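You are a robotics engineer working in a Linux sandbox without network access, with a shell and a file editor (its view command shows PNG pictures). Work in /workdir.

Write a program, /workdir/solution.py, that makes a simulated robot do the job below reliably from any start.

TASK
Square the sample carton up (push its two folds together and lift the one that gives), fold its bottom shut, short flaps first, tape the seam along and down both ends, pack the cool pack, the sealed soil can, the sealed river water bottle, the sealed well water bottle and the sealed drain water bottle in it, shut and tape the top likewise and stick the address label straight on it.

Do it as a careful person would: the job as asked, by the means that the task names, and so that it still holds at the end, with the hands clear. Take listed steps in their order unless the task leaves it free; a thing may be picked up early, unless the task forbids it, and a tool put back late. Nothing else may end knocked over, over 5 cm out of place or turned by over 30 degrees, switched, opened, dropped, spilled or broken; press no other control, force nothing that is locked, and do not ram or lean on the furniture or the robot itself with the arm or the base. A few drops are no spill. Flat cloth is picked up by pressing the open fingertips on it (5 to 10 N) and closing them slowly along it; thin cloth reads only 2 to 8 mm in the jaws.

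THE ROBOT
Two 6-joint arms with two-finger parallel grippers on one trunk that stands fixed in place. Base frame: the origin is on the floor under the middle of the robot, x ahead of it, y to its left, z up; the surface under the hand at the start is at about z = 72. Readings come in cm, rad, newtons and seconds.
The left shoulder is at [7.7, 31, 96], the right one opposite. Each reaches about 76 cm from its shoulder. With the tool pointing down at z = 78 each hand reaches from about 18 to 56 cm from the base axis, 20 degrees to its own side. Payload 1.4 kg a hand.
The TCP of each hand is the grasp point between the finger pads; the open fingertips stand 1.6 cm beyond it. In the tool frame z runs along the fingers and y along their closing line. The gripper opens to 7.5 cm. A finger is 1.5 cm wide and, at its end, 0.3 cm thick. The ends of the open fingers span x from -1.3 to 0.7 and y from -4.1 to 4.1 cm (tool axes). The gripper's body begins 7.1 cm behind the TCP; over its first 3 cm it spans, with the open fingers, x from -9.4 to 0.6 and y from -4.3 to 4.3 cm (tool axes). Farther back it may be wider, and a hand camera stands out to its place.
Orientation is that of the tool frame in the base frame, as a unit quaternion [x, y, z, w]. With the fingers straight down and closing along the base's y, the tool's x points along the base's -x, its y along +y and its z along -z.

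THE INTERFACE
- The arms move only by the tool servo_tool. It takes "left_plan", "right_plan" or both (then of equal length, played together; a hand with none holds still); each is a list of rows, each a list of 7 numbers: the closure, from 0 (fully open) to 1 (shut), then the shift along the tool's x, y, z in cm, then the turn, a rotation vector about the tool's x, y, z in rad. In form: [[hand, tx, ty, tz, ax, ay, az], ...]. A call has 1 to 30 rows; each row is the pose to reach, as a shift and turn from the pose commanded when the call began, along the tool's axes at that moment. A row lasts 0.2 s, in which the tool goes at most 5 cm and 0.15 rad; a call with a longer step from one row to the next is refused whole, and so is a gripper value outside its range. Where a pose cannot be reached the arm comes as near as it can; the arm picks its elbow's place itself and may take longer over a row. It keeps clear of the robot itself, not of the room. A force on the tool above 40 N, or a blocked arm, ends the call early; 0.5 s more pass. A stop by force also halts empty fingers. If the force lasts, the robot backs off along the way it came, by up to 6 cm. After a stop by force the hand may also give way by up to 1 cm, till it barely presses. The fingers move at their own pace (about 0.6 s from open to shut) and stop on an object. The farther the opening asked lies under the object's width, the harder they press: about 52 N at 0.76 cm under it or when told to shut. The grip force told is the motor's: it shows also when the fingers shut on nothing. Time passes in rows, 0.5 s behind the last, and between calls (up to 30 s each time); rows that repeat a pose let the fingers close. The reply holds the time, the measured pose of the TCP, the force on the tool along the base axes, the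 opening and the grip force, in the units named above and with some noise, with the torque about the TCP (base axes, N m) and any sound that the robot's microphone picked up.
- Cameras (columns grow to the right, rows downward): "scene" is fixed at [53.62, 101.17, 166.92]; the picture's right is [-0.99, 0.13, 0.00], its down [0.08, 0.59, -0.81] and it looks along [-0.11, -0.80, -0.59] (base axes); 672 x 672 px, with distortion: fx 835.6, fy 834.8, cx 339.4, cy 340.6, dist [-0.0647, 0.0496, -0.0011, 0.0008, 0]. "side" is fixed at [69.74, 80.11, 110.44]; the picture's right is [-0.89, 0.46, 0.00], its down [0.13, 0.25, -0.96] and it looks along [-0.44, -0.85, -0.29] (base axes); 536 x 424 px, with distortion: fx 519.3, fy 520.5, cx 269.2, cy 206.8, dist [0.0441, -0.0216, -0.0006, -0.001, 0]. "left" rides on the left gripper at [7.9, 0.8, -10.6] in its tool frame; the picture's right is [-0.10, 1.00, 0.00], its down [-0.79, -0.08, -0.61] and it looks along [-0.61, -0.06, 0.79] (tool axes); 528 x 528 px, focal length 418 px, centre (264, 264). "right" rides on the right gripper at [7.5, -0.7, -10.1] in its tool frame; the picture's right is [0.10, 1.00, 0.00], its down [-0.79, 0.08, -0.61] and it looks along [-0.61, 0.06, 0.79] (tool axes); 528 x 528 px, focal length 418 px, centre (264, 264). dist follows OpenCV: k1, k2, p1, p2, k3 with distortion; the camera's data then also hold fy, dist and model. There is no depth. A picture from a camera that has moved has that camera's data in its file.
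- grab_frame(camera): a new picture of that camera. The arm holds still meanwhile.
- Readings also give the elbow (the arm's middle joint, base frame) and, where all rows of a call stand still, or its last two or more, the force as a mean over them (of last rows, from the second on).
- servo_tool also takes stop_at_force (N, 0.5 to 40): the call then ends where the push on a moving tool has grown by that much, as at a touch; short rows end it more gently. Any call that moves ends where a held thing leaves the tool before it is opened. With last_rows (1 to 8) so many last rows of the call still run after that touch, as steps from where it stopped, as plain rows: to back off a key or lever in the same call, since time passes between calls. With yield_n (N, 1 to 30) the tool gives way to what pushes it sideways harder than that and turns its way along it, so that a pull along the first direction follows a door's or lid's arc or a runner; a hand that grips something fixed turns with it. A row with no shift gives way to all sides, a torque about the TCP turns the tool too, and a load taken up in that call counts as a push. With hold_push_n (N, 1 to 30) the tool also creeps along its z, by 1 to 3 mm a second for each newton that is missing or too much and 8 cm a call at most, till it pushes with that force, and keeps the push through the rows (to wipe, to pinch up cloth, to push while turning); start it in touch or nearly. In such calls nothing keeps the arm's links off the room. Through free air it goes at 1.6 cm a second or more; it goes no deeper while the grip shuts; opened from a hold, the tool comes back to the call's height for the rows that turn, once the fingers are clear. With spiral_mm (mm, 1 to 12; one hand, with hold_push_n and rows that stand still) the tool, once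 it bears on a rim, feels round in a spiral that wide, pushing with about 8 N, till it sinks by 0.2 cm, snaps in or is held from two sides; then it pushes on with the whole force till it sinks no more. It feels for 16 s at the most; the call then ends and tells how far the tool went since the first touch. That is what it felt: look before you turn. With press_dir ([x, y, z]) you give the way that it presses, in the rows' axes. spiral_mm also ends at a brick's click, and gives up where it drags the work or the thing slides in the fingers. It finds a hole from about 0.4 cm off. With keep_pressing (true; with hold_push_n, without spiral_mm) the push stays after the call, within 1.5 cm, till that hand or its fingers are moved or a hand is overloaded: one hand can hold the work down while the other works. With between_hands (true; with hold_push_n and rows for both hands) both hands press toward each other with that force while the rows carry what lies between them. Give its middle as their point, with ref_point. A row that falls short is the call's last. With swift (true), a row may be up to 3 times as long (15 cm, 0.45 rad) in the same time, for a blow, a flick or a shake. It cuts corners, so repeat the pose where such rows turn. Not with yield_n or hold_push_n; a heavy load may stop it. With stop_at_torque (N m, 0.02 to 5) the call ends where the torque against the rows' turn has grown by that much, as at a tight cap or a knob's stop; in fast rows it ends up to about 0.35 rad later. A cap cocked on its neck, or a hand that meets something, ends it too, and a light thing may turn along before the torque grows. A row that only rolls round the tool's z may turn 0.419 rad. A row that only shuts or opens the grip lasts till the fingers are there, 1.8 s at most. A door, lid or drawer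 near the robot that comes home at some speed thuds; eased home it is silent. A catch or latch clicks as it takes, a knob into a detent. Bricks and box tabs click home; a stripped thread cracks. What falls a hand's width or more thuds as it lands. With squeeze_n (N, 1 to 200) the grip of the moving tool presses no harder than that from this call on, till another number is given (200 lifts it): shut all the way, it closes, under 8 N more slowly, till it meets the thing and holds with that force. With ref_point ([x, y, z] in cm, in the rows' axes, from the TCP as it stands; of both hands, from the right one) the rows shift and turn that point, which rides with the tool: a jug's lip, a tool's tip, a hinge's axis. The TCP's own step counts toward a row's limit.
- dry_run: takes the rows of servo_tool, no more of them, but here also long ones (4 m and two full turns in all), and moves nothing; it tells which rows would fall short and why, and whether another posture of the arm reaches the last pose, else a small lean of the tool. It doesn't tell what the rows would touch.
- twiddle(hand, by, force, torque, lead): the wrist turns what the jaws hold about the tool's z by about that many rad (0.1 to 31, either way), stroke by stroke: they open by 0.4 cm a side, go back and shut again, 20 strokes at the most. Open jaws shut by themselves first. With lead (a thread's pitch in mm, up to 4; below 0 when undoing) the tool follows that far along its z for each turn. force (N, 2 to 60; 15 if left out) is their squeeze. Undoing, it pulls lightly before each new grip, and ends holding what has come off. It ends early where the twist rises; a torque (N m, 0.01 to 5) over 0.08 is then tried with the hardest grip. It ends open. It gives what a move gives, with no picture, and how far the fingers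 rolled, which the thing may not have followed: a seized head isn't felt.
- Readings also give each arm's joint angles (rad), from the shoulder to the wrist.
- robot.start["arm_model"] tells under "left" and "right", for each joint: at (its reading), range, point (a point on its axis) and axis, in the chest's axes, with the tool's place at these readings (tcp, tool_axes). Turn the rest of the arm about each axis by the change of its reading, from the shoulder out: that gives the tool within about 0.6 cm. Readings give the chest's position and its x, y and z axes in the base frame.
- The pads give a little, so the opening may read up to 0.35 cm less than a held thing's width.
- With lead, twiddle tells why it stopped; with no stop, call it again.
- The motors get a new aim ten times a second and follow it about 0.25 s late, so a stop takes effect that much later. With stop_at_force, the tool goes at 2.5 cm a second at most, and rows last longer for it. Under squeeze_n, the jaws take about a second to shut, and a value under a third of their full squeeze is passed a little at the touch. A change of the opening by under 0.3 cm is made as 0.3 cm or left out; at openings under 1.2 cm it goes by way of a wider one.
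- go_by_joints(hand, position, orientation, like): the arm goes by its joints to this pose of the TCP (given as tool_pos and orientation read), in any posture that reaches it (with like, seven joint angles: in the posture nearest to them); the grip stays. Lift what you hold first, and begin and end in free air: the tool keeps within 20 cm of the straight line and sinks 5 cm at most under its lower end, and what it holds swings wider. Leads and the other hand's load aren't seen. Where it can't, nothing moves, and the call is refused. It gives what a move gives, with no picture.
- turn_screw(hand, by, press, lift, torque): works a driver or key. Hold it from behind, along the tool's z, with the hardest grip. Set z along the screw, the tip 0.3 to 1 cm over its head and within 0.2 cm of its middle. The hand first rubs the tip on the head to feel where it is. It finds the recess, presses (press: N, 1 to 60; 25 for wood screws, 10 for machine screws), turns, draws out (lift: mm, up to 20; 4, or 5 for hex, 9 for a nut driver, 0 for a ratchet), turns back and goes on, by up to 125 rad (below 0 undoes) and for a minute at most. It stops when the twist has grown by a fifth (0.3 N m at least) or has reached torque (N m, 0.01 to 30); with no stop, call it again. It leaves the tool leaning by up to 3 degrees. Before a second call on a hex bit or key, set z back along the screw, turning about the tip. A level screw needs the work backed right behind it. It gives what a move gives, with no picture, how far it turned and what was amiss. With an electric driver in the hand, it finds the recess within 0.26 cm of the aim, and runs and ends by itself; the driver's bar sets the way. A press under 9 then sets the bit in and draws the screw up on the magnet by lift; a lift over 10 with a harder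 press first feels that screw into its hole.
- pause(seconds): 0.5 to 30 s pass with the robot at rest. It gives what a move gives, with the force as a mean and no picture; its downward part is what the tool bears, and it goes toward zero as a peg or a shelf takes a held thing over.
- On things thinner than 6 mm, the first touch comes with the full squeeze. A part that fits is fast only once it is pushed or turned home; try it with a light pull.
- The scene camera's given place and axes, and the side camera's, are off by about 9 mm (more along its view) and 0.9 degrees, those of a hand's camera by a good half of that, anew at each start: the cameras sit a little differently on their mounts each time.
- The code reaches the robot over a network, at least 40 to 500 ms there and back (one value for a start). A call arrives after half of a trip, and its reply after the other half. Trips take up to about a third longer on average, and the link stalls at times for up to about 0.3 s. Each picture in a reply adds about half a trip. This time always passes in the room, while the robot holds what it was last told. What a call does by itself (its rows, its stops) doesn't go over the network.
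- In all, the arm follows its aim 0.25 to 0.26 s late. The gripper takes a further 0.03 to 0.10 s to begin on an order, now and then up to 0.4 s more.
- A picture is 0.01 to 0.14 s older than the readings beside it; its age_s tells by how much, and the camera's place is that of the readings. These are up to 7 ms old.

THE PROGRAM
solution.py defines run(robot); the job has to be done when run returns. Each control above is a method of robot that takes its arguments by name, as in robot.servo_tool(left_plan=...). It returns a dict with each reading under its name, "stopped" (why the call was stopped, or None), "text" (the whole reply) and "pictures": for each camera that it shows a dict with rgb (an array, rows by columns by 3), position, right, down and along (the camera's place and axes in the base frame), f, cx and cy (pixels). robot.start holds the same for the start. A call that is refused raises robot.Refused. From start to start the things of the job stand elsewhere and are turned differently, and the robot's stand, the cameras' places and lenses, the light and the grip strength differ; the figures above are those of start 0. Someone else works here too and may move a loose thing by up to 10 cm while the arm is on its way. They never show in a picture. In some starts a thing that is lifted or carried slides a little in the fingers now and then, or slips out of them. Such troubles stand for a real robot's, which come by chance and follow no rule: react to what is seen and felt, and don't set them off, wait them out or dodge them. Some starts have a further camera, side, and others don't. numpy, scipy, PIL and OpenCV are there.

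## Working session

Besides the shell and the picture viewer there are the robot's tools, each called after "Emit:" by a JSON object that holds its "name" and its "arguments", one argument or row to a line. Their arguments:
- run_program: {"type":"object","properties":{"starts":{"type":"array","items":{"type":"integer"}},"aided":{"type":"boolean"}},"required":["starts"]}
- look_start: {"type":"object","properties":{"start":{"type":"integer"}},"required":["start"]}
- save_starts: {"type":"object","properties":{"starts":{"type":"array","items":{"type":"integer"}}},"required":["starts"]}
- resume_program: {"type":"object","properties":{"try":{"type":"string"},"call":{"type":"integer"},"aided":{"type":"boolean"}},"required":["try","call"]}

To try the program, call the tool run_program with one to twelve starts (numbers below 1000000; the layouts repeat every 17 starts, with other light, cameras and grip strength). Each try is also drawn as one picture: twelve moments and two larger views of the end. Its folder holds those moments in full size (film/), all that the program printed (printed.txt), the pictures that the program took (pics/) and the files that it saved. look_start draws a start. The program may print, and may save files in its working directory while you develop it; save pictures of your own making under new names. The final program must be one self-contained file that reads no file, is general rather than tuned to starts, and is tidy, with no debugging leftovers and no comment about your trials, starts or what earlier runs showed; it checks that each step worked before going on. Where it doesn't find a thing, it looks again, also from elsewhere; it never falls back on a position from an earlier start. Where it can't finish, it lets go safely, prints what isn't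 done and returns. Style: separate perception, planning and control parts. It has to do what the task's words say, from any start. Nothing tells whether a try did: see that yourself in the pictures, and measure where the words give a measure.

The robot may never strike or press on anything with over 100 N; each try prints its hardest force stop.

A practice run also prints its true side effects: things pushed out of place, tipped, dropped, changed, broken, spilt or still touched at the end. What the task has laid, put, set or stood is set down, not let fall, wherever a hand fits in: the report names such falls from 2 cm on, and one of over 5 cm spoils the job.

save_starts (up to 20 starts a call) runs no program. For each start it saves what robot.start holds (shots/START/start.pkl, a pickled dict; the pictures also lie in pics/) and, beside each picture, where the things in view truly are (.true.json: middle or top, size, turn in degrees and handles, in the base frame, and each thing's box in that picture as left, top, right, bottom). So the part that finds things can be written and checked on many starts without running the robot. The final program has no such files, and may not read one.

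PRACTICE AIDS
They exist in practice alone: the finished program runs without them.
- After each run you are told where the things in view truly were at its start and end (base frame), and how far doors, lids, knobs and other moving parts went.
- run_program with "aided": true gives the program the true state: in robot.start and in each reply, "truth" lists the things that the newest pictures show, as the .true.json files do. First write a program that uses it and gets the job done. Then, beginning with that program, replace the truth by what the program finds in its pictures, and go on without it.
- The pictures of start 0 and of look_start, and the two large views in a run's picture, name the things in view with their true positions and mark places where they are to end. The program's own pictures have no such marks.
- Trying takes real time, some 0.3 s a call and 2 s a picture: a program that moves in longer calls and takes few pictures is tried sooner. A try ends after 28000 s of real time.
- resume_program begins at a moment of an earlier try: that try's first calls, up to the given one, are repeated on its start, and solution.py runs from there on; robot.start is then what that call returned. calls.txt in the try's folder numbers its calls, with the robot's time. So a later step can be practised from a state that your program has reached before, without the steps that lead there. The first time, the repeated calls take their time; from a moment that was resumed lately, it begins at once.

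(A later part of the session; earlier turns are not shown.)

```bash
cd /workdir; cat src/c_control.py src/e_planning.py
```

```text
# =====================================================================================================
# Control
# =====================================================================================================

class Stopped(Setback):
    """The robot ended a move early."""


class Load:
    """What a hand holds: its weight, its centre and covering spheres, in the tool frame."""

    def __init__(self, weight=0.0, centre=ZERO, spheres=np.zeros((0, 4))):
        self.weight, self.centre, self.spheres = weight, centre, spheres

    def wrench(self, rot):
        force = self.weight * Z + 0 * rot[..., 0]
        return np.concatenate([force, np.cross(rot @ self.centre / 100, force)], -1)


class Hands:
    """Moves both hands to true poses, allowing for the arms' offsets, softness and friction."""

    ROW_SHIFT, ROW_TURN, CALL_ROWS = 4.5, 0.14, 30

    def __init__(self, robot):
        self.robot, self.reading = robot, robot.start
        self.arms = {hand: Arm(hand) for hand in HANDS}
        self.loads = {hand: Load() for hand in HANDS}
        self.drag = {hand: np.zeros(6) for hand in HANDS}       # -1..1: which way each joint last moved
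        self.droop = {hand: np.zeros(6) for hand in HANDS}      # how far the joints rest off their command
        self.command = {hand: self.read_pose(hand) for hand in HANDS}
        self.targets = {hand: Target(*self.command[hand], FULL_GAP) for hand in HANDS}
        self.sounds = ''

    def call(self, name, **arguments):
        try:
            reply = getattr(self.robot, name)(**arguments)
        except self.robot.Refused as refusal:
            raise Setback(f'{name} was refused: {refusal}') from None
        if 'left_tool_pos' in reply:
            self.reading = reply
        self.sounds += reply['text']
        return reply

    # ---- readings

    def read_pose(self, hand):
        rot = Rotation.from_quat(self.reading[hand + '_orientation']).as_matrix()
        return np.array(self.reading[hand + '_tool_pos'], float), rot

    def read_joints(self, hand):
        return self.arms[hand].solve(*self.read_pose(hand))[0]

    def wrench(self, hand):
        target = self.targets[hand]
        return target.wrench + self.loads[hand].wrench(target.rot)

    def joints(self, hand):
        q = self.read_joints(hand)
        return q + self.arms[hand].bending(q, self.wrench(hand), self.drag[hand])

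    def pose(self, hand):
        """Where the hand truly is."""
        return Target(*self.arms[hand].pose(self.joints(hand)), self.gap(hand))

    def gap(self, hand):
        return float(self.reading[hand + '_finger_gap'])

    def lag(self, hand, offset=TIP):
        """How far a point of the tool has stayed off its target."""
        return self.pose(hand).point(offset) - self.targets[hand].point(offset)

    def spheres(self, hand):
        """Centres and radii that cover an arm and its load."""
        pose, held = self.pose(hand), self.loads[hand].spheres
        centres = self.arms[hand].spheres(self.joints(hand), self.gap(hand))
        return np.vstack([centres, pose.pos + held[:, :3] @ pose.rot.T]), np.r_[RADII, held[:, 3]]

    def heard(self, word):
        return word in self.sounds

    # ---- moves

    def adopt(self, hand):
        """Take the present pose as the hand's target."""
        pose = self.pose(hand)
        self.targets[hand] = Target(pose.pos, pose.rot, self.targets[hand].gap)

    def move(self, speed=2.0, turn_rate=7.0, ramp=3.0, rest=1, options=None, **ways):
        """Go straight through each hand's way points, the hands in step.

        speed, turn_rate and ramp bound the cm, degrees and newtons of change in one row.
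        """
        ways = {hand: way if isinstance(way, list) else [way] for hand, way in ways.items()}
        now = {hand: self.targets[hand] for hand in ways}
        paths = {hand: [] for hand in ways}
        for index in range(max(map(len, ways.values()))):
            ahead, rows = {}, 1
            for hand, way in ways.items():
                a, b = now[hand], way[min(index, len(way) - 1)]
                ahead[hand] = b if b.gap is not None else b.opened(a.gap)
                rows = max(rows, norm(b.pos - a.pos) / speed, norm(b.wrench[:3] - a.wrench[:3]) / ramp,
                           math.degrees(norm(to_rotvec(a.rot.T @ b.rot))) / turn_rate)
            rows = math.ceil(rows - 1e-6)
            for hand in ways:
                paths[hand] += [now[hand].toward(ahead[hand], (row + 1) / rows) for row in range(rows)]
            now = ahead
        self.play({hand: path + path[-1:] * rest for hand, path in paths.items()}, options)

    def follow(self, hand, postures, gap, pace=1.0):
        """Go through postures, straight in joint space."""
        arm, path = self.arms[hand], []
        for a, b in zip(postures, postures[1:]):
            line = arm.pose(np.linspace(a, b, 8))[0]
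            rows = math.ceil(max(np.abs(b - a).max() / 0.11, norm(np.diff(line, axis=0)).sum() / 3.5, 1) / pace)
            path += [Target(*arm.pose(a + (b - a) * min(1, row / rows)), gap) for row in range(1, rows + 2)]
        self.play({hand: path + path[-1:]})

    def grip(self, hand, gap, rest=2, **options):
        self.play({hand: [self.targets[hand].opened(gap)] * (1 + rest)}, options)

    def relax(self, *hands):
        """Let the hands' push fade."""
        self.move(**{hand: self.targets[hand].slack() for hand in hands})

    def settle(self, *hands, within=0.15):
        """In free air: learn how far the joints rest off their targets and make up for it."""
        off = [hand for hand in hands if norm(self.lag(hand)) > within]
        for hand in off:
            target = self.targets[hand]
            error = self.arms[hand].solve(target.pos, target.rot)[0] - self.joints(hand)
            self.droop[hand] = np.clip(self.droop[hand] + 0.8 * error, -0.03, 0.03)
        if off:
            self.move(**{hand: self.targets[hand] for hand in off})

    def commands(self, hand, path):
        """The poses to ask for so that the soft arm comes to the path's targets."""
        arm, path = self.arms[hand], [self.targets[hand]] + path
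        rots = np.array([target.rot for target in path])
        q = arm.solve(np.array([target.pos for target in path]), rots)[0]
        wrench = np.array([target.wrench for target in path]) + self.loads[hand].wrench(rots)
        drags = [self.drag[hand]]
        for step in np.diff(q, axis=0):
            drags.append(np.clip(drags[-1] + step / math.radians(0.4), -1, 1))
        self.drag[hand], drags = drags[-1], np.array(drags)
        q += arm.torques(q, wrench) / STIFFNESS + STICTION * drags + self.droop[hand] - arm.bending(q, wrench, drags)
        return list(zip(*arm.pose(np.clip(q[1:], JOINT_LOW + 0.01, JOINT_HIGH - 0.01))))

    def play(self, paths, options=None):
        """Send each hand's targets as rows; a row is split where its command would step too far."""
        wanted = {hand: self.commands(hand, path) for hand, path in paths.items()}
        now, rows = {hand: self.command[hand] for hand in paths}, []
        for index in range(len(next(iter(paths.values())))):
            steps = {hand: (wanted[hand][index][0] - pos, to_rotvec(rot.T @ wanted[hand][index][1]))
                     for hand, (pos, rot) in now.items()}
            parts = math.ceil(max(1, *(max(norm(shift) / self.ROW_SHIFT, norm(twist) / self.ROW_TURN)
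                                       for shift, twist in steps.values())))
            for share in np.arange(1, parts + 1) / parts:
                rows.append({hand: (pos + share * steps[hand][0], rot @ from_rotvec(share * steps[hand][1]),
                                    paths[hand][index]) for hand, (pos, rot) in now.items()})
            now = {hand: wanted[hand][index] for hand in paths}
        for first in range(0, len(rows), self.CALL_ROWS):
            self.send(rows[first:first + self.CALL_ROWS], options or {})

    def send(self, rows, options):
        plans = {}
        for hand in rows[0]:
            origin, axes = self.command[hand]
            plans[hand + '_plan'] = [
                [float(np.clip(1 - target.gap / FULL_GAP, 0, 1)), *((pos - origin) @ axes).tolist(),
                 *to_rotvec(axes.T @ rot).tolist()] for pos, rot, target in (row[hand] for row in rows)]
        reply = self.call('servo_tool', **plans, **options)
        for hand, (pos, rot, target) in rows[-1].items():
            self.command[hand], self.targets[hand] = (pos, rot), target
        trouble = reply['stopped'] or next((key for key in reply if 'out of reach' in key), None)
        if trouble:
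            for hand in rows[-1]:
                self.command[hand] = self.read_pose(hand)
                self.adopt(hand)
            raise Stopped(trouble)


# =====================================================================================================
# Planning
# =====================================================================================================

RANDOM = np.random.default_rng(1)
PAST_TIP = np.flatnonzero(FROM_TIP > 2.4)                           # spheres that must never touch the work
TAPER = np.clip(FROM_TIP / 10, 0.3, 1)[PAST_TIP]                    # near the tips less room will do
JOINT_SWEEP = np.array([45, 45, 38, 24, 18, 10.0])                  # cm that the hand goes for one rad


class World:
    """Everything on the table, as last seen."""

    def __init__(self):
        self.table = None
        self.leaflet, self.feeder, self.gun, self.carton = Leaflet(), make_feeder(), make_gun(), make_flat_carton()
        self.bottles = [make_bottle(f'{water} water bottle', colour)
                        for water, colour in (('river', BLUE), ('well', GREEN), ('drain', RED))]
        self.items = [make_cool_pack(), make_can()] + self.bottles

    def things(self):
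        return [self.leaflet, self.feeder, self.gun, self.carton] + self.items

    def fixtures(self):
        """The obstacles that have to stay where they are."""
        return self.solids(self.carton, *self.items)

    def solids(self, *without):
        """All obstacles but these things. Until the leaflet is found, all space at its height is one."""
        if self.leaflet.place is None:
            return [Solid([60, 0, TABLE_Z], [200, 200, Leaflet.HEIGHT + 1])]
        return self.table.surroundings() + [solid for thing in self.things() if thing.place is not None
                                            and thing not in without for solid in thing.solids()]


def room_left(arm, q, gap, solids, other=None, held=()):
    """How much room (cm) an arm has in these postures; only the fingertips may touch the table.

    `other` holds the other arm's spheres, `held` those of a load in the tool frame.
    """
    spheres = arm.spheres(q, gap)
    room = [trunk_clearance(spheres) - 1.5, clearance(spheres, RADII, solids),
            ((spheres[..., PAST_TIP, 2] - RADII[PAST_TIP] - TABLE_Z) / TAPER).min(-1)]
    if other is not None:
        room.append(separation(spheres, RADII, *other))
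    if len(held):
        pos, rot = arm.pose(q)
        load = pos[..., None, :] + held[:, :3] @ np.swapaxes(rot, -1, -2)
        links = slice(len(HAND) + 4, None)
        room += [clearance(load, held[:, 3], [*solids, *TRUNK, *SHOULDERS]),
                 (load[..., 2] - held[:, 3] - TABLE_Z).min(-1),
                 separation(load, held[:, 3], spheres[..., links, :], RADII[links])]
        if other is not None:
            room.append(separation(load, held[:, 3], *other))
    return np.min(room, 0)


def room_at_work(pos, rot, gap, work):
    """How much room a hand has at solids that only its fingertips may touch."""
    own = PAST_TIP < len(HAND)
    spheres, radii = hand_spheres(pos, rot, gap)[..., PAST_TIP[own], :], RADII[PAST_TIP[own]]
    return np.min([((solid.distance(spheres) - radii) / TAPER[own]).min(-1) for solid in work], 0)


def ease(arm, pos, rot, gap, solids, **conditions):
    """Like room_left, for poses of the tool; nearness to the joints' limits counts as lack of room."""
    q, leeway = arm.solve(pos, rot)
    room, able, gap = np.array(20 * leeway), leeway > 0, np.broadcast_to(gap, leeway.shape)
    if able.any():
        room[able] = np.minimum(room[able], room_left(arm, q[able], gap[able], solids, **conditions))
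    return room


def plan_route(arm, start, goal, room, wanted=3.0):
    """Postures from start to goal between which `room` (a function of postures) stays ample."""
    ends = np.array([start, goal])
    end_room = np.minimum(room(ends), wanted) - 0.4

    def slack(q):
        away = (np.abs(q[..., None, :] - ends) * JOINT_SWEEP).max(-1)
        outward = arm.chain(q)[0][..., 4, :] - arm.base
        radial = (outward * heading(np.degrees(arm.sign * q[..., 0]))).sum(-1)
        return np.minimum(room(q) - np.minimum(wanted, (end_room + 0.1 * away).min(-1)), radial - 6)

    def free(a, b):
        line = np.linspace(a, b, 3 + int(norm((b - a) * JOINT_SWEEP) / 1.5))
        return slack(line[::6]).min() > 0 and slack(line).min() > 0

    if free(start, goal):
        return [start, goal]
    nodes = [ends]
    for pos, rot in zip(*arm.pose(ends)):
        shifts = grid((0, 4, 9, 16), (0, 4, 9, 16))[1:] @ [Z, -rot[:, 2]]
        q, leeway = arm.solve(pos + shifts, rot)
        nodes.append(q[leeway > 0.02])
    for spread in (0.15, 0.3, 0.6):
        nodes.append(start + RANDOM.uniform(-0.2, 1.2, (90, 1)) * (goal - start) + RANDOM.normal(0, spread, (90, 6))
                     - spread * np.array([0, 0.8, 0.3, 0, 0, 0]))
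    nodes = np.vstack(nodes)
    nodes = nodes[((slack(nodes) > 0) & (arm.leeway(nodes) > 0.05)) | (np.arange(len(nodes)) < 2)]
    cost, checked = norm((nodes[:, None] - nodes) * JOINT_SWEEP) + 6, set()
    cost[0, 1] = cost[1, 0] = np.inf
    for _ in range(700):
        before = dijkstra(cost, indices=1, return_predecessors=True)[1]
        if before[0] < 0:
            break
        route = [0]
        while route[-1] != 1:
            route.append(before[route[-1]])
        for a, b in zip(route, route[1:]):
            if (a, b) not in checked and not free(nodes[a], nodes[b]):
                cost[a, b] = cost[b, a] = np.inf
                break
            checked.add((a, b))
        else:
            return list(nodes[route])
    if wanted > 1.6:
        return plan_route(arm, start, goal, room, wanted / 2)
    raise Setback('no free way for the arm')


# ---- views

def in_sight(eyes, points, solids):
    """Whether no solid stands between each eye (n, 3) and each point (m, 3)."""
    shares = np.linspace(0.05, 0.9, 18)[:, None]
    lines = eyes[:, None, None] + shares * (points[:, None] - eyes[:, None, None])
    return clearance(lines, 0.0, [*solids, *TRUNK, *SHOULDERS]) > 0.6


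def image_points(arm, mount, q, points):
    """Where points (m, 3) fall in a hand's camera: x / z, y / z and z, for each posture."""
    pos, rot = arm.pose(q)
    seen = (points - (pos + rot @ mount[0])[:, None]) @ (rot @ mount[1])
    return np.concatenate([seen[..., :2] / np.maximum(seen[..., 2:], 1), seen[..., 2:]], -1)


def sample_views(arm, mount, points, distances, solids, other, count=3000, lowest=35):
    """Free postures whose camera looks at one of the points, and which of the points each one sees."""
    rise = np.degrees(np.arcsin(RANDOM.uniform(sin(lowest), 1, count)))
    axes = aim(RANDOM.uniform(0, 360, count), rise, RANDOM.uniform(0, 360, count))
    eye = RANDOM.choice(points, count) - RANDOM.uniform(*distances, (count, 1)) * axes[..., 2]
    rot = axes @ spin(0, -0.22) @ mount[1].T
    pos = eye - rot @ mount[0]
    free = ease(arm, pos, rot, FULL_GAP, solids, other=other) > 3.5
    q = arm.solve(pos[free], rot[free])[0]
    x, y, depth = np.moveaxis(image_points(arm, mount, q, points), -1, 0)
    framed = (depth > 10) & (np.abs(x) < 0.54) & (y > -0.54) & (y < np.where(np.abs(x) < 0.17, 0.2, -0.15))
    return q, framed, eye[free]


def calibration_views(arm, mount, landmarks, solids, other, count):
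    """Postures whose views of the landmarks tell the most about the joints' offsets."""
    q, seen, eyes = sample_views(arm, mount, landmarks, (22, 48), solids, other)
    seen &= in_sight(eyes, landmarks, solids)
    base = image_points(arm, mount, q, landmarks)
    changes = [image_points(arm, mount, q + step, landmarks) for step in np.diag(OFFSET_SPREAD)]
    changes += [image_points(arm, mount, q, landmarks + shift) for shift in (X, Y)]
    slopes = (np.stack(changes, -1) - base[..., None])[:, :, :2] * (300 * seen[..., None, None])
    news, known, chosen = np.einsum('nmia,nmib->nab', slopes, slopes), np.eye(8), []
    for _ in range(min(count, len(q))):
        best = np.trace(np.linalg.inv(known + news)[:, :6, :6] * np.outer(*[OFFSET_SPREAD * JOINT_SWEEP] * 2),
                        axis1=1, axis2=2).argmin()
        chosen.append(q[best])
        known, news[best] = known + news[best], 0
    return sorted(chosen, key=lambda posture: posture[5])
```

```bash
cd /workdir; cat src/d_perception.py
```

```text
# =====================================================================================================
# Perception
# =====================================================================================================

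def log_colours(rgb):
    """Per pixel: log of red over green, of blue over green, and of green."""
    logs = np.log(cv2.GaussianBlur(rgb.astype(np.float32), (0, 0), 0.8) + 4)
    return np.stack([logs[..., 0] - logs[..., 1], logs[..., 2] - logs[..., 1], logs[..., 1]], -1)


def table_colour(colours):
    """The colour of the green table top in this picture, or None if little of it shows."""
    red, blue, light = np.moveaxis(colours, -1, 0)
    green = (np.abs(red + blue + 0.38) < 0.22) & (np.abs(red - blue) < 0.4) & (light > 4.3)
    return np.median(colours[green], 0) if green.sum() > 8000 else None


def classify(colours):
    """Classes of pixels, from colours taken relative to the table's."""
    red, blue, light = np.moveaxis(colours, -1, 0)
    violet = blue + 0.45 * red
    rules = [(RED, (red > 0.5) & (blue > -0.2)),
             (GREEN, (red < -0.24) & (blue < -0.12)),
             (BLUE, (blue > 0.36) & (violet > 0.34) & (red < 0.05)),
             (AZURE, (blue > 0.24) & (red < -0.17)),
             (CARD, (0.79 * red - 0.61 * blue > 0.23) & (blue < -0.1) & (light > -1.3)),
             (TABLE, (red + blue < 0.085) & (np.abs(red - blue) < 0.22) & (light > -0.9)),
             (DARK, light < -0.55),
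             (PALE, light > 0.05)]
    return np.select([rule for _, rule in rules], [kind for kind, _ in rules], PLAIN).astype(np.uint8)


def camera_pose(data):
    left, _, right = np.linalg.svd(np.array([data['right'], data['down'], data['along']], float).T)
    return np.array(data['position'], float), left @ right


class Picture:
    """The classes of a picture's pixels, with the camera that took it."""

    def __init__(self, name, data, classes, posture):
        self.name, self.classes = name, classes
        self.posture = posture                  # of a hand: joint readings, wrench and drag
        self.pos, self.rot = camera_pose(data)
        self.focal = np.array([data['f'], data.get('fy', data['f'])], float)
        self.centre = np.array([data['cx'], data['cy']], float)
        self.distortion = np.array(data.get('dist', np.zeros(5)), float)

    def depth(self, points):
        return (points - self.pos) @ self.rot[:, 2]

    def project(self, points):
        seen = (points - self.pos) @ self.rot
        xy = np.clip(seen[..., :2] / np.maximum(seen[..., 2:], 0.1), -3, 3)
        if self.distortion.any():
            k1, k2, p1, p2, k3 = self.distortion
            square = np.minimum((xy ** 2).sum(-1, keepdims=True), 1.2)
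            xy = xy * (1 + square * (k1 + square * (k2 + square * k3)) + 2 * xy @ [[p2], [p1]]) + square * [p2, p1]
        return xy * self.focal + self.centre

    def sample(self, pixels):
        rows, columns = self.classes.shape
        x, y = np.moveaxis(np.rint(pixels).astype(int), -1, 0)
        inside = (x >= 0) & (x < columns) & (y >= 0) & (y < rows)
        return np.where(inside, self.classes[np.clip(y, 0, rows - 1), np.clip(x, 0, columns - 1)], HIDDEN)

    def classes_at(self, points):
        return np.where(self.depth(points) > 3, self.sample(self.project(points)), HIDDEN)

    def hide(self, centres, radii, only=SEEN):
        """Mark as hidden the pixels of some classes that these spheres cover."""
        cover = np.zeros(self.classes.shape, np.uint8)
        for pixel, depth, radius in zip(self.project(centres), self.depth(centres), radii):
            if depth > radius + 0.5:
                cv2.circle(cover, tuple(int(x) for x in pixel), int(self.focal[0] * radius / depth), 1, -1)
        self.classes[(cover > 0) & among(self.classes, only)] = HIDDEN


def among(classes, wanted):
    return np.isin(np.arange(HIDDEN + 1), list(wanted))[classes]


BEAM_BALLS = patch((-6, 13.7), (-41.3, 41.3), 82.4, 3.0)


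class Eyes:
    """Takes pictures and knows where the cameras truly are."""

    def __init__(self, hands):
        self.hands = hands
        self.told_mounts, self.reference = {}, {}
        self.mount_errors = {name: np.zeros(6) for name in (*HANDS, 'scene')}
        for hand in HANDS:
            pos, rot = hands.read_pose(hand)
            eye, axes = camera_pose(hands.reading['pictures'][hand])
            self.told_mounts[hand] = (eye - pos) @ rot, rot.T @ axes
        self.told_mounts['scene'] = camera_pose(hands.reading['pictures']['scene'])

    def mount(self, name):
        """A hand camera's pose in its tool frame, or the scene camera's in the base frame."""
        (pos, rot), error = self.told_mounts[name], self.mount_errors[name]
        return pos + error[:3], rot @ from_rotvec(error[3:])

    def aim_cameras(self, pictures):
        """Give the pictures their cameras' true poses."""
        for name in self.told_mounts:
            own = [picture for picture in pictures if picture.name == name]
            pos, rot = (np.array([part] * len(own)) for part in self.mount(name))
            if own and name in HANDS:
                arm, (q, wrench, drag) = self.hands.arms[name], np.stack([picture.posture for picture in own], 1)
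                origin, axes = arm.pose(q + arm.bending(q, wrench, drag))
                pos, rot = origin + apply(axes, pos), axes @ rot
            for picture, pose in zip(own, zip(pos, rot)):
                picture.pos, picture.rot = pose

    def take(self, name):
        data = self.hands.call('grab_frame', camera=name)['pictures'][name]
        colours = log_colours(data['rgb'])
        reference = table_colour(colours)
        if reference is not None:
            self.reference.setdefault(name, []).append(reference)
        reference = np.median(self.reference.get(name, [[-0.08, -0.14, 5.05]]), 0)
        posture = None
        if name in HANDS:
            (eye, axes), (offset, tilt) = camera_pose(data), self.told_mounts[name]
            joints = self.hands.arms[name].solve(eye - axes @ tilt.T @ offset, axes @ tilt.T)[0]
            posture = np.array([joints, self.hands.wrench(name), self.hands.drag[name]])
        picture = Picture(name, data, classify(colours - reference), posture)
        self.aim_cameras([picture])
        self.hide_robot(picture)
        return picture

    def hide_robot(self, picture):
        picture.hide(BEAM_BALLS, np.full(len(BEAM_BALLS), 5.0), DULL)
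        for hand in HANDS:
            centres, radii = (part[:len(RADII)] for part in self.hands.spheres(hand))
            picture.hide(centres, radii + (0.7 if hand == picture.name else 2.5), DULL)
            if hand != picture.name:
                picture.hide(centres[len(HAND):], radii[len(HAND):] + 1, {PALE})


# ---- searching by pattern

class Survey:
    """What a set of pictures shows on level planes over a square of the table."""

    CELL = 0.4

    def __init__(self, pictures, middle, reach):
        self.pictures, self.planes = pictures, {}
        self.corner, self.size = np.asarray(middle[:2]) - reach, int(2 * reach / self.CELL) + 1
        self.points = self.CELL * np.stack(np.indices((self.size, self.size)), -1) + self.corner

    def votes(self, height, wanted):
        """From -1 to 1 for each cell: whether the pictures that see it show these classes there."""
        if height not in self.planes:
            points = np.dstack([self.points, np.full(self.points.shape[:2], TABLE_Z + height)])
            self.planes[height] = np.array([picture.classes_at(points) for picture in self.pictures], np.uint8)
        classes = self.planes[height]
        seen = (classes != HIDDEN).sum(0)
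        return ((2 * among(classes, wanted).sum(0) - seen) / np.maximum(seen, 1)).astype(np.float32)

    def search(self, thing, yaws=None, allowed=None):
        """The place where the thing's pattern fits best, and how well, up to 1."""
        if yaws is None:
            yaws = np.arange(0, thing.period, 6) if thing.period else [0]
        pad = int(34 / self.CELL)
        maps = [np.pad(self.votes(points[0, 2], wanted), pad) for points, wanted in thing.pattern]
        best = None, -1.0
        for yaw in yaws:
            score = np.zeros((self.size, self.size), np.float32)
            for (points, _), votes in zip(thing.pattern, maps):
                shifts = pad + np.rint(points @ spin(2, math.radians(yaw)).T / self.CELL).astype(int)
                score += sum(votes[i:i + self.size, j:j + self.size] for i, j, _ in shifts) / len(points)
            score = cv2.blur(score, (3, 3)) / len(maps)
            if allowed is not None:
                score[~allowed] = -1
            cell = np.unravel_index(score.argmax(), score.shape)
            if score[cell] > best[1]:
                best = Place(*self.points[cell], yaw), float(score[cell])
        return best


# ---- measuring by outline

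class Edges:
    """Points on a model's outline, each matched to an edge in a picture."""

    SPACING = 5

    def __init__(self, picture, pieces, inside, outside, reach):
        """pieces: convex sets of points, base frame; reach: how far (cm) to look for the edges."""
        self.picture = picture
        vertices = np.vstack(pieces)
        self.ends, self.shares, self.normals = self.trace(pieces)
        self.expected = len(self.shares)
        pixels = picture.project(self.points(vertices))
        span = int(np.clip(reach * picture.focal[0] / max(picture.depth(vertices.mean(0)), 8), 3, 90))
        steps = np.arange(-span - 6, span + 4)
        classes = picture.sample(pixels[:, None] + steps[:, None] * self.normals[:, None])
        within, beyond = among(classes, inside), among(classes, outside)

        def window(mask, shift):
            return mask[:, 6 + shift:7 + shift + 2 * span]

        found = (window(beyond, 0) & window(beyond, 1) & window(beyond, 2) & ~window(beyond, -1)
                 & (sum(window(within, -k).astype(int) for k in range(1, 7)) >= 3))
        gaps = sum((~window(within, -k)).astype(int) for k in (1, 2))
        nearest = np.where(found, np.abs(steps[6:-3] - 0.5), 1e3).argmin(1)
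        rows = np.arange(len(nearest))
        good = found[rows, nearest]
        offsets = steps[6:-3][nearest] - 0.5 - 0.5 * gaps[rows, nearest]
        self.visible = int((classes[:, span + 2:span + 11] != HIDDEN).all(1).sum())
        self.pixels = (pixels + offsets[:, None] * self.normals)[good]
        self.ends, self.shares, self.normals = self.ends[good], self.shares[good], self.normals[good]

    def trace(self, pieces):
        """Sample the outline of the pieces: vertex pairs, shares between them, outward normals."""
        cover = np.zeros(self.picture.classes.shape, np.uint8)
        ends, shares, normals, pixels, first = [], [], [], [], 0
        for piece in pieces:
            if self.picture.depth(piece).min() > 2:
                flat = self.picture.project(piece)
                hull = cv2.convexHull(flat.astype(np.float32), returnPoints=False)[:, 0]
                cv2.fillConvexPoly(cover, np.rint(flat[hull] * 8).astype(np.int32), 1, shift=3)
                walked = np.r_[0, np.cumsum(norm(flat[np.roll(hull, -1)] - flat[hull]))]
                marks = (np.arange(max(12, int(walked[-1] / self.SPACING))) + 0.5)
                side, share = np.divmod(np.interp(marks * walked[-1] / len(marks), walked, range(len(walked))), 1)
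                a, b = hull[side.astype(int) % len(hull)], np.roll(hull, -1)[side.astype(int) % len(hull)]
                along = unit(flat[b] - flat[a] + 1e-9)
                ends.append(first + np.c_[a, b])
                shares.append(share)
                normals.append(np.c_[along[:, 1], -along[:, 0]])
                pixels.append(flat[a] + share[:, None] * (flat[b] - flat[a]))
            first += len(piece)
        if not ends:
            return np.zeros((0, 2), int), np.zeros(0), np.zeros((0, 2))
        ends, shares, normals, pixels = (np.concatenate(part) for part in (ends, shares, normals, pixels))
        x, y = np.rint(pixels + 2 * normals).astype(int).T
        free = (x >= 0) & (x < cover.shape[1]) & (y >= 0) & (y < cover.shape[0])
        free[free] = cover[y[free], x[free]] == 0
        return ends[free], shares[free], normals[free]

    def points(self, vertices):
        a, b = vertices[self.ends[:, 0]], vertices[self.ends[:, 1]]
        return a + self.shares[:, None] * (b - a)

    def errors(self, vertices):
        """How far (pixels) the model's outline lies off the matched edges."""
        return ((self.picture.project(self.points(vertices)) - self.pixels) * self.normals).sum(-1)


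def fit_outlines(shape, start, spread, pictures, reaches=(1.2, 0.6, 0.4)):
    """Fit a model to the edges in the pictures.

    shape(numbers) gives the outlines as a Thing has them, in the base frame; `spread` tells how far
    each number may lie off `start`. Returns the numbers and the share of the outline that fits.
    """
    start, spread = np.array(start, float), np.array(spread, float)
    steps, quality = np.zeros(len(start)), 0.0
    for reach in reaches:
        matches = [[Edges(picture, *outline, reach) for picture in pictures]
                   for outline in shape(start + steps * spread)]

        def errors(trial):
            outlines = shape(start + trial * spread)
            return np.concatenate([edges.errors(np.vstack(outline[0])) for outline, row in zip(outlines, matches)
                                   for edges in row])

        steps = least_squares(lambda trial: np.r_[errors(trial), 2 * trial], steps, loss='cauchy',
                              f_scale=max(1.5, 3 * reach), max_nfev=12).x
        visible = sum(edges.visible for row in matches for edges in row)
        quality = (np.abs(errors(steps)) < 3).sum() / max(visible, 10)
    return start + steps * spread, quality


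def placed_outlines(thing, numbers):
    place = Place(*numbers)
    return [([place.world(piece) for piece in pieces], *classes) for pieces, *classes in thing.outlines]


def measure(thing, place, pictures, spread=1.0):
    """Refine a thing's place by its outline."""
    numbers, quality = fit_outlines(lambda trial: placed_outlines(thing, trial), place.numbers,
                                    [spread, spread, 6 * spread if thing.period else 1e-3], pictures)
    return Place(*numbers), quality


def find_table(survey):
    """The rectangle of the table top, with u pointing away from the robot."""
    green = cv2.morphologyEx((survey.votes(0.0, {TABLE}) > 0.3).astype(np.uint8), cv2.MORPH_OPEN, np.ones((5, 5)))
    _, labels = cv2.connectedComponents(green)
    areas = np.bincount(labels[norm(survey.points) < 80]) * survey.CELL ** 2
    top = survey.points[np.isin(labels, 1 + np.flatnonzero(areas[1:] > 60))]
    if not len(top):
        raise Setback('no table in sight')
    centre, sizes, angle = cv2.minAreaRect(top.astype(np.float32))
    return Table(Place(*centre, wrap(angle + (90 if sizes[0] > sizes[1] else 0), 180)), np.sort(sizes) / 2)


# ---- calibration

OFFSET_SPREAD = np.radians([1.0, 1.0, 1.3, 2.4, 2.2, 2.4])
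MOUNT_SPREAD = np.r_[[0.45] * 3, np.radians([0.35] * 3)]
FINGER_ENDS = np.array([[0.5, -4.0, 1.6], [0.5, 4.0, 1.6]])       # open, as the hand's camera sees them


def finger_ends(pictures):
    """The pixels of the open fingers' ends, which alone stay put in all pictures of a hand."""
    still = np.all([among(picture.classes, DULL | {HIDDEN}) for picture in pictures], 0).astype(np.uint8)
    _, labels = cv2.connectedComponents(cv2.morphologyEx(still, cv2.MORPH_OPEN, np.ones((3, 3))))
    ends = []
    for columns in (slice(60, 250), slice(280, 470)):
        y, x = np.nonzero(labels[150:300, columns] == labels[-20, labels.shape[1] // 2])
        ends.append([columns.start + x[y < y.min() + 4].mean(), 150 + y.min()] if len(y) else [np.nan] * 2)
    return np.array(ends)


def sight(thing, picture):
    """Where one uncalibrated picture shows a thing whose place is roughly known, or None."""
    yaws = thing.place.yaw + np.arange(-12, 13, 3) if thing.period else None
    survey = Survey([picture], thing.place.origin, 6 + thing.radius)
    place, score = survey.search(thing, yaws, norm(survey.points - thing.place.origin[:2]) < 6)
    if score < (0.3 if thing.period else 0.55):
        return None
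    place, quality = measure(thing, place, [picture])
    return place if quality > 0.6 else None


def consensus(thing, surveys):
    """The place on which most of the single pictures' surveys agree, or None."""
    finds = [(place, score) for place, score in (survey.search(thing) for survey in surveys) if score > 0.5]
    groups = [[(other, score) for other, score in finds if other.distance(place) < 6] for place, _ in finds]
    if not groups:
        return None
    group = max(groups, key=lambda members: sum(score ** 2 for _, score in members))
    return Place(*np.median([place.origin[:2] for place, _ in group], 0))


def calibrate(eyes, pictures, sightings):
    """Find the joints' offsets, the cameras' mounts and the things' places that explain the sightings.

    sightings: (thing, picture, the place where that picture alone shows the thing).
    """
    arms = eyes.hands.arms
    things = list(dict.fromkeys(thing for thing, _, _ in sightings))
    own = {hand: [picture for picture in pictures if picture.name == hand] for hand in HANDS}
    fingers = {hand: (own[hand][0], finger_ends(own[hand])) for hand in HANDS}
    starts = np.array([thing.place.numbers for thing in things])
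    spread = np.concatenate([OFFSET_SPREAD] * 2 + [MOUNT_SPREAD] * 2 + [2 * MOUNT_SPREAD]
                            + [[10, 10, 20]] * len(things))
    matches = [(thing, Edges(picture, *placed_outlines(thing, place.numbers)[0], 0.6))
               for thing, picture, place in sightings]

    def adopt(steps):
        parts = (steps * spread)[:30].reshape(5, 6)
        arms[LEFT].offset, arms[RIGHT].offset = parts[:2]
        eyes.mount_errors = dict(zip((*HANDS, 'scene'), parts[2:]))
        eyes.aim_cameras(pictures)
        for thing, numbers in zip(things, starts + (steps * spread)[30:].reshape(-1, 3)):
            thing.place = Place(*numbers)

    def errors(steps):
        adopt(steps)
        vertices = {thing: thing.place.world(np.vstack(thing.outlines[0][0])) for thing in things}
        parts = [edges.errors(vertices[thing]) for thing, edges in matches]
        for hand, (picture, pixels) in fingers.items():
            pos, rot = eyes.mount(hand)
            seen = (FINGER_ENDS - pos) @ rot
            parts.append(np.nan_to_num(seen[:, :2] / seen[:, 2:] * picture.focal + picture.centre - pixels).ravel())
        return parts

    # The errors along one outline go together, so a long outline counts as a few points. An outline
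    # that stays far off, as when its thing was moved meanwhile, loses its weight.
    steps = np.zeros(len(spread))
    for tolerance in (60, 12, 4, 2.5):
        weights = np.concatenate([np.full(len(part), (len(part) + 1) ** -0.3 / (1 + (part / tolerance) ** 2).mean())
                                  for part in errors(steps) if len(part)])
        steps = least_squares(lambda trial: np.r_[weights * np.concatenate(errors(trial)), trial], steps,
                              max_nfev=3).x
    return float(np.median(np.abs(np.concatenate(errors(steps)))))
```

```bash
cd /workdir; cat src/f_motions.py src/g_layout.py
```

```text
# ---- the hands' motions

HOME = Place()
PAD = np.array([0.0, 0.0, 0.8])          # between the pads, near the fingertips


class Motion:
    """A step of one hand. way(subject, *style) gives its targets; the styles come best first."""

    def __init__(self, hand, way, *choices):
        self.hand, self.way, self.styles = hand, way, list(itertools.product(*choices))

    def rate(self, arm, subject, solids, frames=(HOME,), work=(), **conditions):
        """For each frame by which the subject may be moved: the best style and the room along its way."""
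        ways = [self.way(subject, *style) for style in self.styles]
        pos, rot, gap = (np.array([[getattr(target, part) for target in way] for way in ways])
                         for part in ('pos', 'rot', 'gap'))
        rooms = np.tile(1.5 + room_at_work(pos, rot, gap, work).min(-1) if work else np.full(len(ways), 9.0),
                        (len(frames), 1))
        fit = rooms[0] > min(1.5, rooms.max() - 0.5)
        origins = np.array([frame.origin for frame in frames])[:, None, None]
        axes = np.array([frame.rot for frame in frames])[:, None, None]
        for batch in np.array_split(np.arange(len(frames)), min(len(frames), 1 + len(frames) * pos.size // 30000)):
            poses = origins[batch] + apply(axes[batch], pos[fit] - HOME.origin), axes[batch] @ rot[fit]
            cells = np.ix_(batch, fit)
            rooms[cells] = np.minimum(rooms[cells], ease(arm, *poses, gap[fit], solids, **conditions).min(-1))
        best = (np.minimum(rooms, 3) - 0.4 * np.linspace(0, 1, len(ways)) - 99 * ~fit).argmax(-1)
        return [self.styles[index] for index in best], rooms[np.arange(len(frames)), best]

    def sweep(self, subject, style):
        """The spheres of the hand along its way."""
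        centres = np.vstack([hand_spheres(target.pos, target.rot, target.gap) for target in self.way(subject, *style)])
        return np.c_[centres, np.resize(HAND[:, 3], len(centres))]


def finger(side, gap):
    """The end of one open finger, in the tool frame."""
    return TIP + side * gap / 2 * Y


# Sliding the flat carton under two open fingertips. The subject is a list of its places.

def press_flat(places, u, v, head, dip):
    return [Target.tip(place.at(u, v, 1.3), place.aim(head, dip), 7.0) for place in places]


PRESS_FLAT = {hand: Motion(hand, press_flat, (8, 2, 14, -4), (0, 7), range(0, 360, 45), (80, 60)) for hand in HANDS}


# Squaring up. The subject is the flat carton's place.

def stop_fold(flat, lean, dip, roll):
    rot = turn(flat.u, lean) @ flat.aim(0, dip, roll)
    return [Target.tip(flat.at(FLAT_ENDS[0] + u, 0, height), rot, 0) for u, height in ((-2.4, 4), (-2.4, 0), (0.2, 0))]


def fold_arc(flat, angle, radius):
    return flat.at(HALF_LENGTH + radius * cos(angle), 0, radius * sin(angle))


def lift_fold(flat, lean, dip, roll):
    points = [flat.at(FLAT_ENDS[1] + 2.4, 0, height) for height in (4, 0)]
    points += [fold_arc(flat, angle, 15.8) for angle in (0, 55, 110)] + [fold_arc(flat, 40, 21)]
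    return [Target.tip(point, turn(flat.u, lean) @ flat.aim(180, dip, roll), 0) for point in points]


STOP_FOLD = Motion(LEFT, stop_fold, (0, 18, -18, 36), (52, 62), (90, -90))
LIFT_FOLD = Motion(RIGHT, lift_fold, (0, 18, -18, 36), (52, 62), (90, -90))

# Standing up. The fingers fork the upper wall's flap, the lower one lifts it, then both pinch it.

FORK_DEPTH = 3.8


def raised_flap(box, tilt, dip, skew, roll):
    """The hand at the flap while the tube is tipped up about its far end."""
    rise, reach = 2 * HALF_WIDTH * sin(box.shear), 2 * FLAT_SIDE - FORK_DEPTH
    point = box.place.at(1.4 * HALF_WIDTH * cos(box.shear), FLAT_SIDE - reach * cos(tilt) + rise * sin(tilt),
                         reach * sin(tilt) + rise * cos(tilt))
    gap = 0.9 + 1.15 * FORK_DEPTH * sin(max(0, dip - tilt))
    rot = turn(box.place.u, -dip) @ box.place.aim(90 + skew, 0, roll)
    return Target.tip(point, rot, gap, finger(-np.sign(roll), gap))


def fork_flap(box, dip, skew, roll):
    hooked = raised_flap(box, 0, dip, skew, roll)
    under = hooked.opened(hooked.gap + 2.2).shifted(-0.5 * Z)
    outside = under.shifted(-(FORK_DEPTH + 2) * box.place.v)
    return [outside.raised(7), outside, under] + [raised_flap(box, tilt, max(dip, tilt), skew, roll)
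                                                  for tilt in (0, 12, 24, 36, 48)]


def lying_like(box):
    """The lying tube that would become this standing one if it were tipped up on the spot."""
    foot = box.place.world(-HALF_WIDTH * heading(box.shear))
    return Box(Place(*foot[:2], box.place.yaw).moved(v=-FLAT_SIDE), box.shear, lying=True)


def carry_tube(lying, standing, skew, roll):
    """The way of the hand that pinches the flap and brings the tube, still leaning, to where it shall stand."""
    goal = lying_like(standing).place
    return [raised_flap(lying.at(lying.place.toward(goal, share)), tilt, tilt, skew, roll).opened(0)
            for share, tilt in zip(np.linspace(0, 1, 5), (48, 60, 68, 74, 78))]


FORK_STYLES = (35, 48, 60), (0, 25, -25), (90, -90)
FORK_FLAP = {hand: Motion(hand, fork_flap, *FORK_STYLES) for hand in HANDS}

# Folding. The subject is the standing box.

END = {LEFT: LEFT_END, RIGHT: RIGHT_END}
OUTWARD = {LEFT: -1, RIGHT: 1}


def pinch_end(box, hand):
    """A short flap between the fingers. The two hands stand askew, so that a push squares the tube."""
    place, sign = box.place, OUTWARD[hand]
    point = place.at(sign * HALF_LENGTH, 0, box.top + 5.4) + (2 * sign - 1) * heading(place.yaw + box.shear)
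    return Target.tip(point, place.aim(box.shear, 52), 0)


def on_short_flap(box, hand, angle, head, roll, radius=6.2):
    """The shut fingertips on a short flap, and the way to push."""
    point, push = box.on_flap(END[hand], angle, radius, proud=0.5)
    rot = box.place.aim(END[hand] + 180 - OUTWARD[hand] * head, np.interp(angle, (0, 90, 110), (48, 66, 72)), roll)
    return Target.tip(point, rot, 0), push


def fold_short(hand):
    return lambda box, head, roll: [on_short_flap(box, hand, angle, head, roll)[0] for angle in (-20, 45, 108)]


def back_wall(hand):
    def way(box, head, dip, roll):
        sign = OUTWARD[hand]
        rot = box.place.aim(END[hand] + 180 - sign * head, dip, roll)
        return [Target.tip(box.place.at(sign * (HALF_LENGTH + off), 0, box.top - 2.2 + up), rot, 0)
                for off, up in ((4, 2), (0.5, 0))]
    return way


FOLD_SHORT = {hand: Motion(hand, fold_short(hand), (0, 20, 40, 55, 70), (0, 30, -30, 60, -60)) for hand in HANDS}
BACK_WALL = {hand: Motion(hand, back_wall(hand), (0, 25, 50, 70), (28, 40, 55), (0, 60, -60)) for hand in HANDS}

SKI = np.array([-4.95, 0, -1.2])         # the middle of the fingers' slanted edge


def ski(box, head, lean):
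    """The fingers' slanted edge comes down across both short flaps."""
    rot = turn(box.place.u, lean) @ box.place.aim(head, 90 + 31.6)
    return [Target.tip(box.place.at(0, -2.6, box.top + height), rot, 0, SKI) for height in (10, -0.7)]


def on_long_flap(box, side, angle, dip=10, inward=2.5):
    """The hand that pinches a long flap at its left end and turns with it."""
    sign = 1 if side == FAR_SIDE else -1
    point = box.on_flap(side, angle, 5.8, sign * (HALF_LENGTH - 0.35 - inward))[0]
    return Target.tip(point, turn(box.place.u, sign * angle) @ box.place.aim(0, dip), 0)


def roll_long(side):
    return lambda box, dip: [on_long_flap(box, side, 0, dip, -3).opened(4.5)] + [
        on_long_flap(box, side, angle, dip) for angle in (0, 40, 75 if box.on_flaps else 60)]


def over_long_flap(box, side, angle, u, rot, gap=0.0):
    point, push = box.on_flap(side, angle, 5.9, -u if side == FAR_SIDE else u, 0.5)
    return Target.tip(point, rot, gap, finger(1, gap)), push


def shut_long(side, u):
    return lambda box, head, dip: [over_long_flap(box, side, angle, u, box.place.aim(head, dip))[0]
                                   for angle in (15, 90)]


SKI_ON = Motion(RIGHT, ski, (0, 180), (0, 8, 15))
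ROLL_LONG = {side: Motion(LEFT, roll_long(side), (12, 20, 28)) for side in (FAR_SIDE, NEAR_SIDE)}
SHUT_LONG = {LEFT: Motion(LEFT, shut_long(FAR_SIDE, -5), (0,), (35, 45)),
             RIGHT: Motion(RIGHT, shut_long(NEAR_SIDE, 1), (135, 110, 90), (45, 60))}

# Taping, from the right end to the left.

GUN_GRIP = Target([-5.2, -1.7, -0.6], aim(0, 75, 180), 0)           # in the gun's frame
TAPE_DOWN, START_LEAN, END_LEAN, CUT_LEAN = 4.8, 10, 58, 36
ROLLER_U = HALF_LENGTH + BOARD / 2 + ROLLER_RADIUS


def in_hand(grip, points):
    return (points - grip.pos) @ grip.rot


def gun_load(grip=GUN_GRIP):
    return Load(4.0, in_hand(grip, 2.5 * X), np.c_[in_hand(grip, GUN_SPHERES[:, :3]), GUN_SPHERES[:, 3]])


def roller_at(box, u, height, lean, force=ZERO, grip=GUN_GRIP):
    """The hand when the roller's middle is here, over the seam, and the handle leans the way it goes."""
    axes = box.place.rot @ np.array([sin(lean) * X - cos(lean) * Z, cos(lean) * X + sin(lean) * Z, -Y]).T
    roller = in_hand(grip, ROLLER)
    return Target.tip(box.place.at(u, 0, box.top + height), axes @ grip.rot, 0, roller).pushing(force, at=roller)


def tape_seam(box):
    return [roller_at(box, *stop) for stop in (
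        (ROLLER_U + 3, -TAPE_DOWN, START_LEAN), (ROLLER_U, 4, START_LEAN), (-ROLLER_U, 2, END_LEAN),
        (-ROLLER_U - 1, -TAPE_DOWN, END_LEAN), (-ROLLER_U - 3, -TAPE_DOWN, CUT_LEAN))]


def pin_down(box, u, head, dip, roll):
    return [Target.tip(box.place.at(u, 5.2, box.top + height), box.place.aim(head, dip, roll), 0) for height in (5, 0)]


TAPE_SEAM = Motion(RIGHT, tape_seam)
PIN_DOWN = Motion(LEFT, pin_down, (2, -2), (-45, -65, -85), (55, 40), (0, 45, -45))

# Turning over, between two fingertips on the left wall and one on the right wall.

DRIVE_GAP = 5.5


def drive(axis, twist, dip):
    """The left hand at a point of the left wall, turned about the box's length."""
    return Target.tip(axis.at(-HALF_LENGTH - 0.5), turn(axis.u, twist) @ axis.aim(0, dip), DRIVE_GAP)


def drive_turn(box, dip, middle):
    return [drive(box.place, middle + twist, dip).raised(height)
            for twist, height in ((-45, 8.3), (45, 6.5), (0, 15.5))]


def pivot(box, head, dip, roll):
    rot = box.place.aim(180 - head, dip, roll)
    return [Target.tip(box.place.at(HALF_LENGTH + off, 0, height), rot, 0)
            for off, height in ((3, 12), (0.5, 6.5), (0.5, 15.5))]


DRIVE = Motion(LEFT, drive_turn, (25, 30, 35), (0, 10, -10))
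PIVOT = Motion(RIGHT, pivot, (20, 35, 50, 65), (30, 45, 55), (0, 30, 60, 90))
# ---- where to work

TUBE_SHEAR = 45                          # about where the squared tube comes to rest when it is let go


def as_spheres(points, radius=0.0):
    return np.c_[points, np.full(len(points), radius)]


def room_for(spheres, solids):
    return float(clearance(spheres[:, :3], spheres[:, 3], solids))


def in_the_way(world, zone):
    return [item for item in world.items if room_for(zone, item.solids()) < 1.8]


def box_steps(box):
    """The motions at a standing box, each with what it has to keep clear of."""
    panels = box.panels()
    steps = [(motion, {}) for motion in (SKI_ON, *ROLL_LONG.values(), *SHUT_LONG.values())]
    steps += [(TAPE_SEAM, {'held': gun_load().spheres})]
    for hand in HANDS:
        own = panels[2 * SIDES.index(END[hand]) + 1]
        steps += [(FOLD_SHORT[hand], {'work': [panel for panel in panels if panel is not own]}),
                  (BACK_WALL[hand], {'work': panels})]
    return steps


def swing_of(box):
    """The space that the box takes while it is turned over."""
    return [Solid.on(box.place, (-HALF_LENGTH - BOARD / 2, HALF_LENGTH + BOARD / 2), (-14, 14), (0, 30))]


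def plan_work(world, arms):
    """Places for folding and taping, best first, each with its merit and the spheres it needs free."""
    fixtures = world.solids(world.carton, world.gun, *world.items)
    foot, floor = patch((-12, 12), (-8.4, 8.4), 3.0, 2.6), patch((-12.5, 12.5), (-12.5, 9), 3.0, 2.6)
    places = [Place(*numbers) for numbers in grid(np.arange(38, 55, 2), np.arange(-28, 1, 2), (-52, -60, -68, -76))]
    places = [place for place in places if world.table.inset(place.world(floor)).min() > 0
              and clearance(place.world(floor), 0.0, fixtures) > 1.5
              and clearance(place.world(foot), 0.0, world.gun.solids()) > 1.5]
    box, rooms = Box(HOME, 90), np.full(len(places), 3.0)
    turning = [(motion, {'work': swing_of(box)}) for motion in (DRIVE, PIVOT)]
    for subject, steps in ((box, box_steps(box) + turning), (box.upright(), box_steps(box.upright()))):
        for motion, conditions in steps:
            if places:
                rooms = np.minimum(rooms, motion.rate(arms[motion.hand], subject, fixtures, places, **conditions)[1])
                places, rooms = [place for place, room in zip(places, rooms) if room > -1], rooms[rooms > -1]
    plans = []
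    for place, room in zip(places, rooms):
        zone = np.vstack([as_spheres(place.world(floor)), DRIVE.sweep(box.at(place), DRIVE.styles[0])])
        plans.append((min(room, 2) + 0.2 * room - 0.4 * len(in_the_way(world, zone)), place, zone))
    return sorted(plans, key=lambda plan: -plan[0])


def plan_slide(world, arms, goal, solids):
    """A way for the flat carton to a place: its places, and the hand and style that slide it."""
    start, outline = world.carton.place.moved(8), border((-19.6, 19.6), (-FLAT_SIDE, FLAT_SIDE), 0.6)
    end, best = goal.moved(8), (-np.inf,)
    for early, bulge in itertools.product((1, 2, 0.5), (ZERO, 5 * start.v, -5 * start.v, -5 * start.u)):
        middles = [Place(*(start.toward(end, share).origin + 4 * share * (1 - share) * bulge)[:2],
                         start.toward(end, share ** early).yaw) for share in np.linspace(0, 1, 9)]
        rooms = clearance(np.array([middle.world(outline) for middle in middles]), 0.0, world.fixtures() + TRUNK)
        room = (rooms + np.linspace(1, 0, 9) ** 4)[1:].min()
        if min(room, 1.5) > best[0] + 0.2 and world.table.inset(np.array([m.origin for m in middles])).min() > 5:
            best = min(room, 1.5), [middle.moved(-8) for middle in middles]
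    if best[0] < 0.3:
        return None
    options = [(hand, *PRESS_FLAT[hand].rate(arms[hand], best[1][::2], solids)) for hand in HANDS]
    hand, styles, rooms = max(options, key=lambda option: min(option[2][0], 3) - abs(option[1][0][0] - 8) / 20)
    return (best[1], hand, styles[0]) if rooms[0] > 1 else None


def tube_sweep(lying, standing):
    """Points of the tube on its way from lying to standing."""
    corners = lying.place.local(np.vstack(lying.pieces())) - FLAT_SIDE * Y
    corners = np.vstack([corners, (corners[:, None] + corners[::5]).reshape(-1, 3)[::7] / 2])
    goal = lying_like(standing).place
    stages = [(0, 0), (0, 24)] + list(zip(np.linspace(0, 1, 5), (48, 60, 68, 74, 90)))
    return np.vstack([lying.place.toward(goal, share).world(corners @ spin(0, math.radians(tilt)) + FLAT_SIDE * Y)
                      for share, tilt in stages])


def plan_raising(world, arms, lying, work, solids):
    """How to stand the lying tube up at the work place: the room, the hand, its style and the standing tube."""
    best = (-np.inf,)
    for twist in (0, -15, -30):
        standing = Box(work.moved(yaw=twist), lying.shear)
        room = min(3, clearance(tube_sweep(lying, standing), 0.0, solids + TRUNK) + 1,
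                   *(Motion(hand, lambda box: [pinch_end(box, hand).opened(5).raised(up) for up in (0, 5)])
                     .rate(arms[hand], standing, solids)[1][0] for hand in HANDS))
        for hand in HANDS:
            motion = Motion(hand, lambda _, dip, *rest: fork_flap(lying, dip, *rest) + carry_tube(lying, standing, *rest),
                            *FORK_STYLES)
            (style,), (ease_of_arm,) = motion.rate(arms[hand], None, solids)
            if min(room, ease_of_arm) > best[0] + 0.2:
                best = min(room, ease_of_arm), hand, style, standing
    return best


def plan_squaring(world, arms, work, zone):
    """The place for squaring the carton up, with its merit and all spheres that have to be free."""
    fixtures, sheet = world.fixtures(), patch(FLAT_ENDS, (-FLAT_SIDE, FLAT_SIDE), 0.6, 3.0)
    tips = np.array([[FLAT_ENDS[0] - 3, 0, 0], [FLAT_ENDS[1] + 3, 0, 0], [0, FLAT_SIDE, 0]])
    places = [world.carton.place] + [Place(*numbers).moved(-8) for numbers in grid(
        np.arange(28, 56, 2.5), np.arange(-35, 16, 2.5), np.arange(-150, -60, 7.5))]
    places = [place for place in places if world.table.inset(place.world(tips)).min() > 2
              and world.table.inset(place.world(sheet)).min() > -4 and place.world(sheet)[:, 0].min() > 17.5
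              and clearance(place.world(sheet), 0.0, fixtures) > 1.5]
    if not places:
        return None
    ratings = [motion.rate(arms[motion.hand], HOME, fixtures, places) for motion in (STOP_FOLD, LIFT_FOLD)]
    rooms = np.minimum(np.minimum(ratings[0][1], ratings[1][1]), np.maximum(
        *(FORK_FLAP[hand].rate(arms[hand], Box(HOME, TUBE_SHEAR, True), fixtures, places)[1] for hand in HANDS)))

    def merit(place, room, spheres):
        return (min(room, 2) + 0.2 * min(room, 3) - 0.4 * len(in_the_way(world, spheres))
                - place.distance(work) / 60 + 0.4 * (place is world.carton.place))

    plans = []
    for index in np.flatnonzero(rooms > 0.3):
        place = places[index]
        spheres = np.vstack([zone, as_spheres(place.world(sheet)), STOP_FOLD.sweep(place, ratings[0][0][index]),
                             LIFT_FOLD.sweep(place, ratings[1][0][index])])
        plans.append((merit(place, rooms[index], spheres), place, rooms[index], spheres))
    best = None
    for bound, place, room, spheres in sorted(plans, key=lambda plan: -plan[0])[:40]:
        if best and best[0] >= bound:
            break
        lying = Box(place, TUBE_SHEAR, True)
        raising, hand, style, standing = plan_raising(world, arms, lying, work, fixtures)
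        slide = plan_slide(world, arms, place, fixtures) if raising > 0.3 else None
        if slide:
            spheres = np.vstack([spheres, as_spheres(tube_sweep(lying, standing)), FORK_FLAP[hand].sweep(lying, style),
                                 *(as_spheres(stop.world(sheet)) for stop in slide[0][1:])])
            if not best or merit(place, min(room, raising), spheres) > best[0]:
                best = merit(place, min(room, raising), spheres), place, spheres
    return best


def plan_layout(world, arms):
    """Where to square up, where to work, and the spheres that the items have to be clear of."""
    tried, best = [], None
    for merit, work, zone in plan_work(world, arms):
        if len(tried) < (2 if best else 6) and all(work.distance(other) > 4 for other in tried):
            tried.append(work)
            squaring = plan_squaring(world, arms, work, zone)
            if squaring and (not best or merit + squaring[0] > best[0]):
                best = merit + squaring[0], squaring[1], work, squaring[2]
    if not best:
        raise Setback('no room to work in')
    return best[1:]
```

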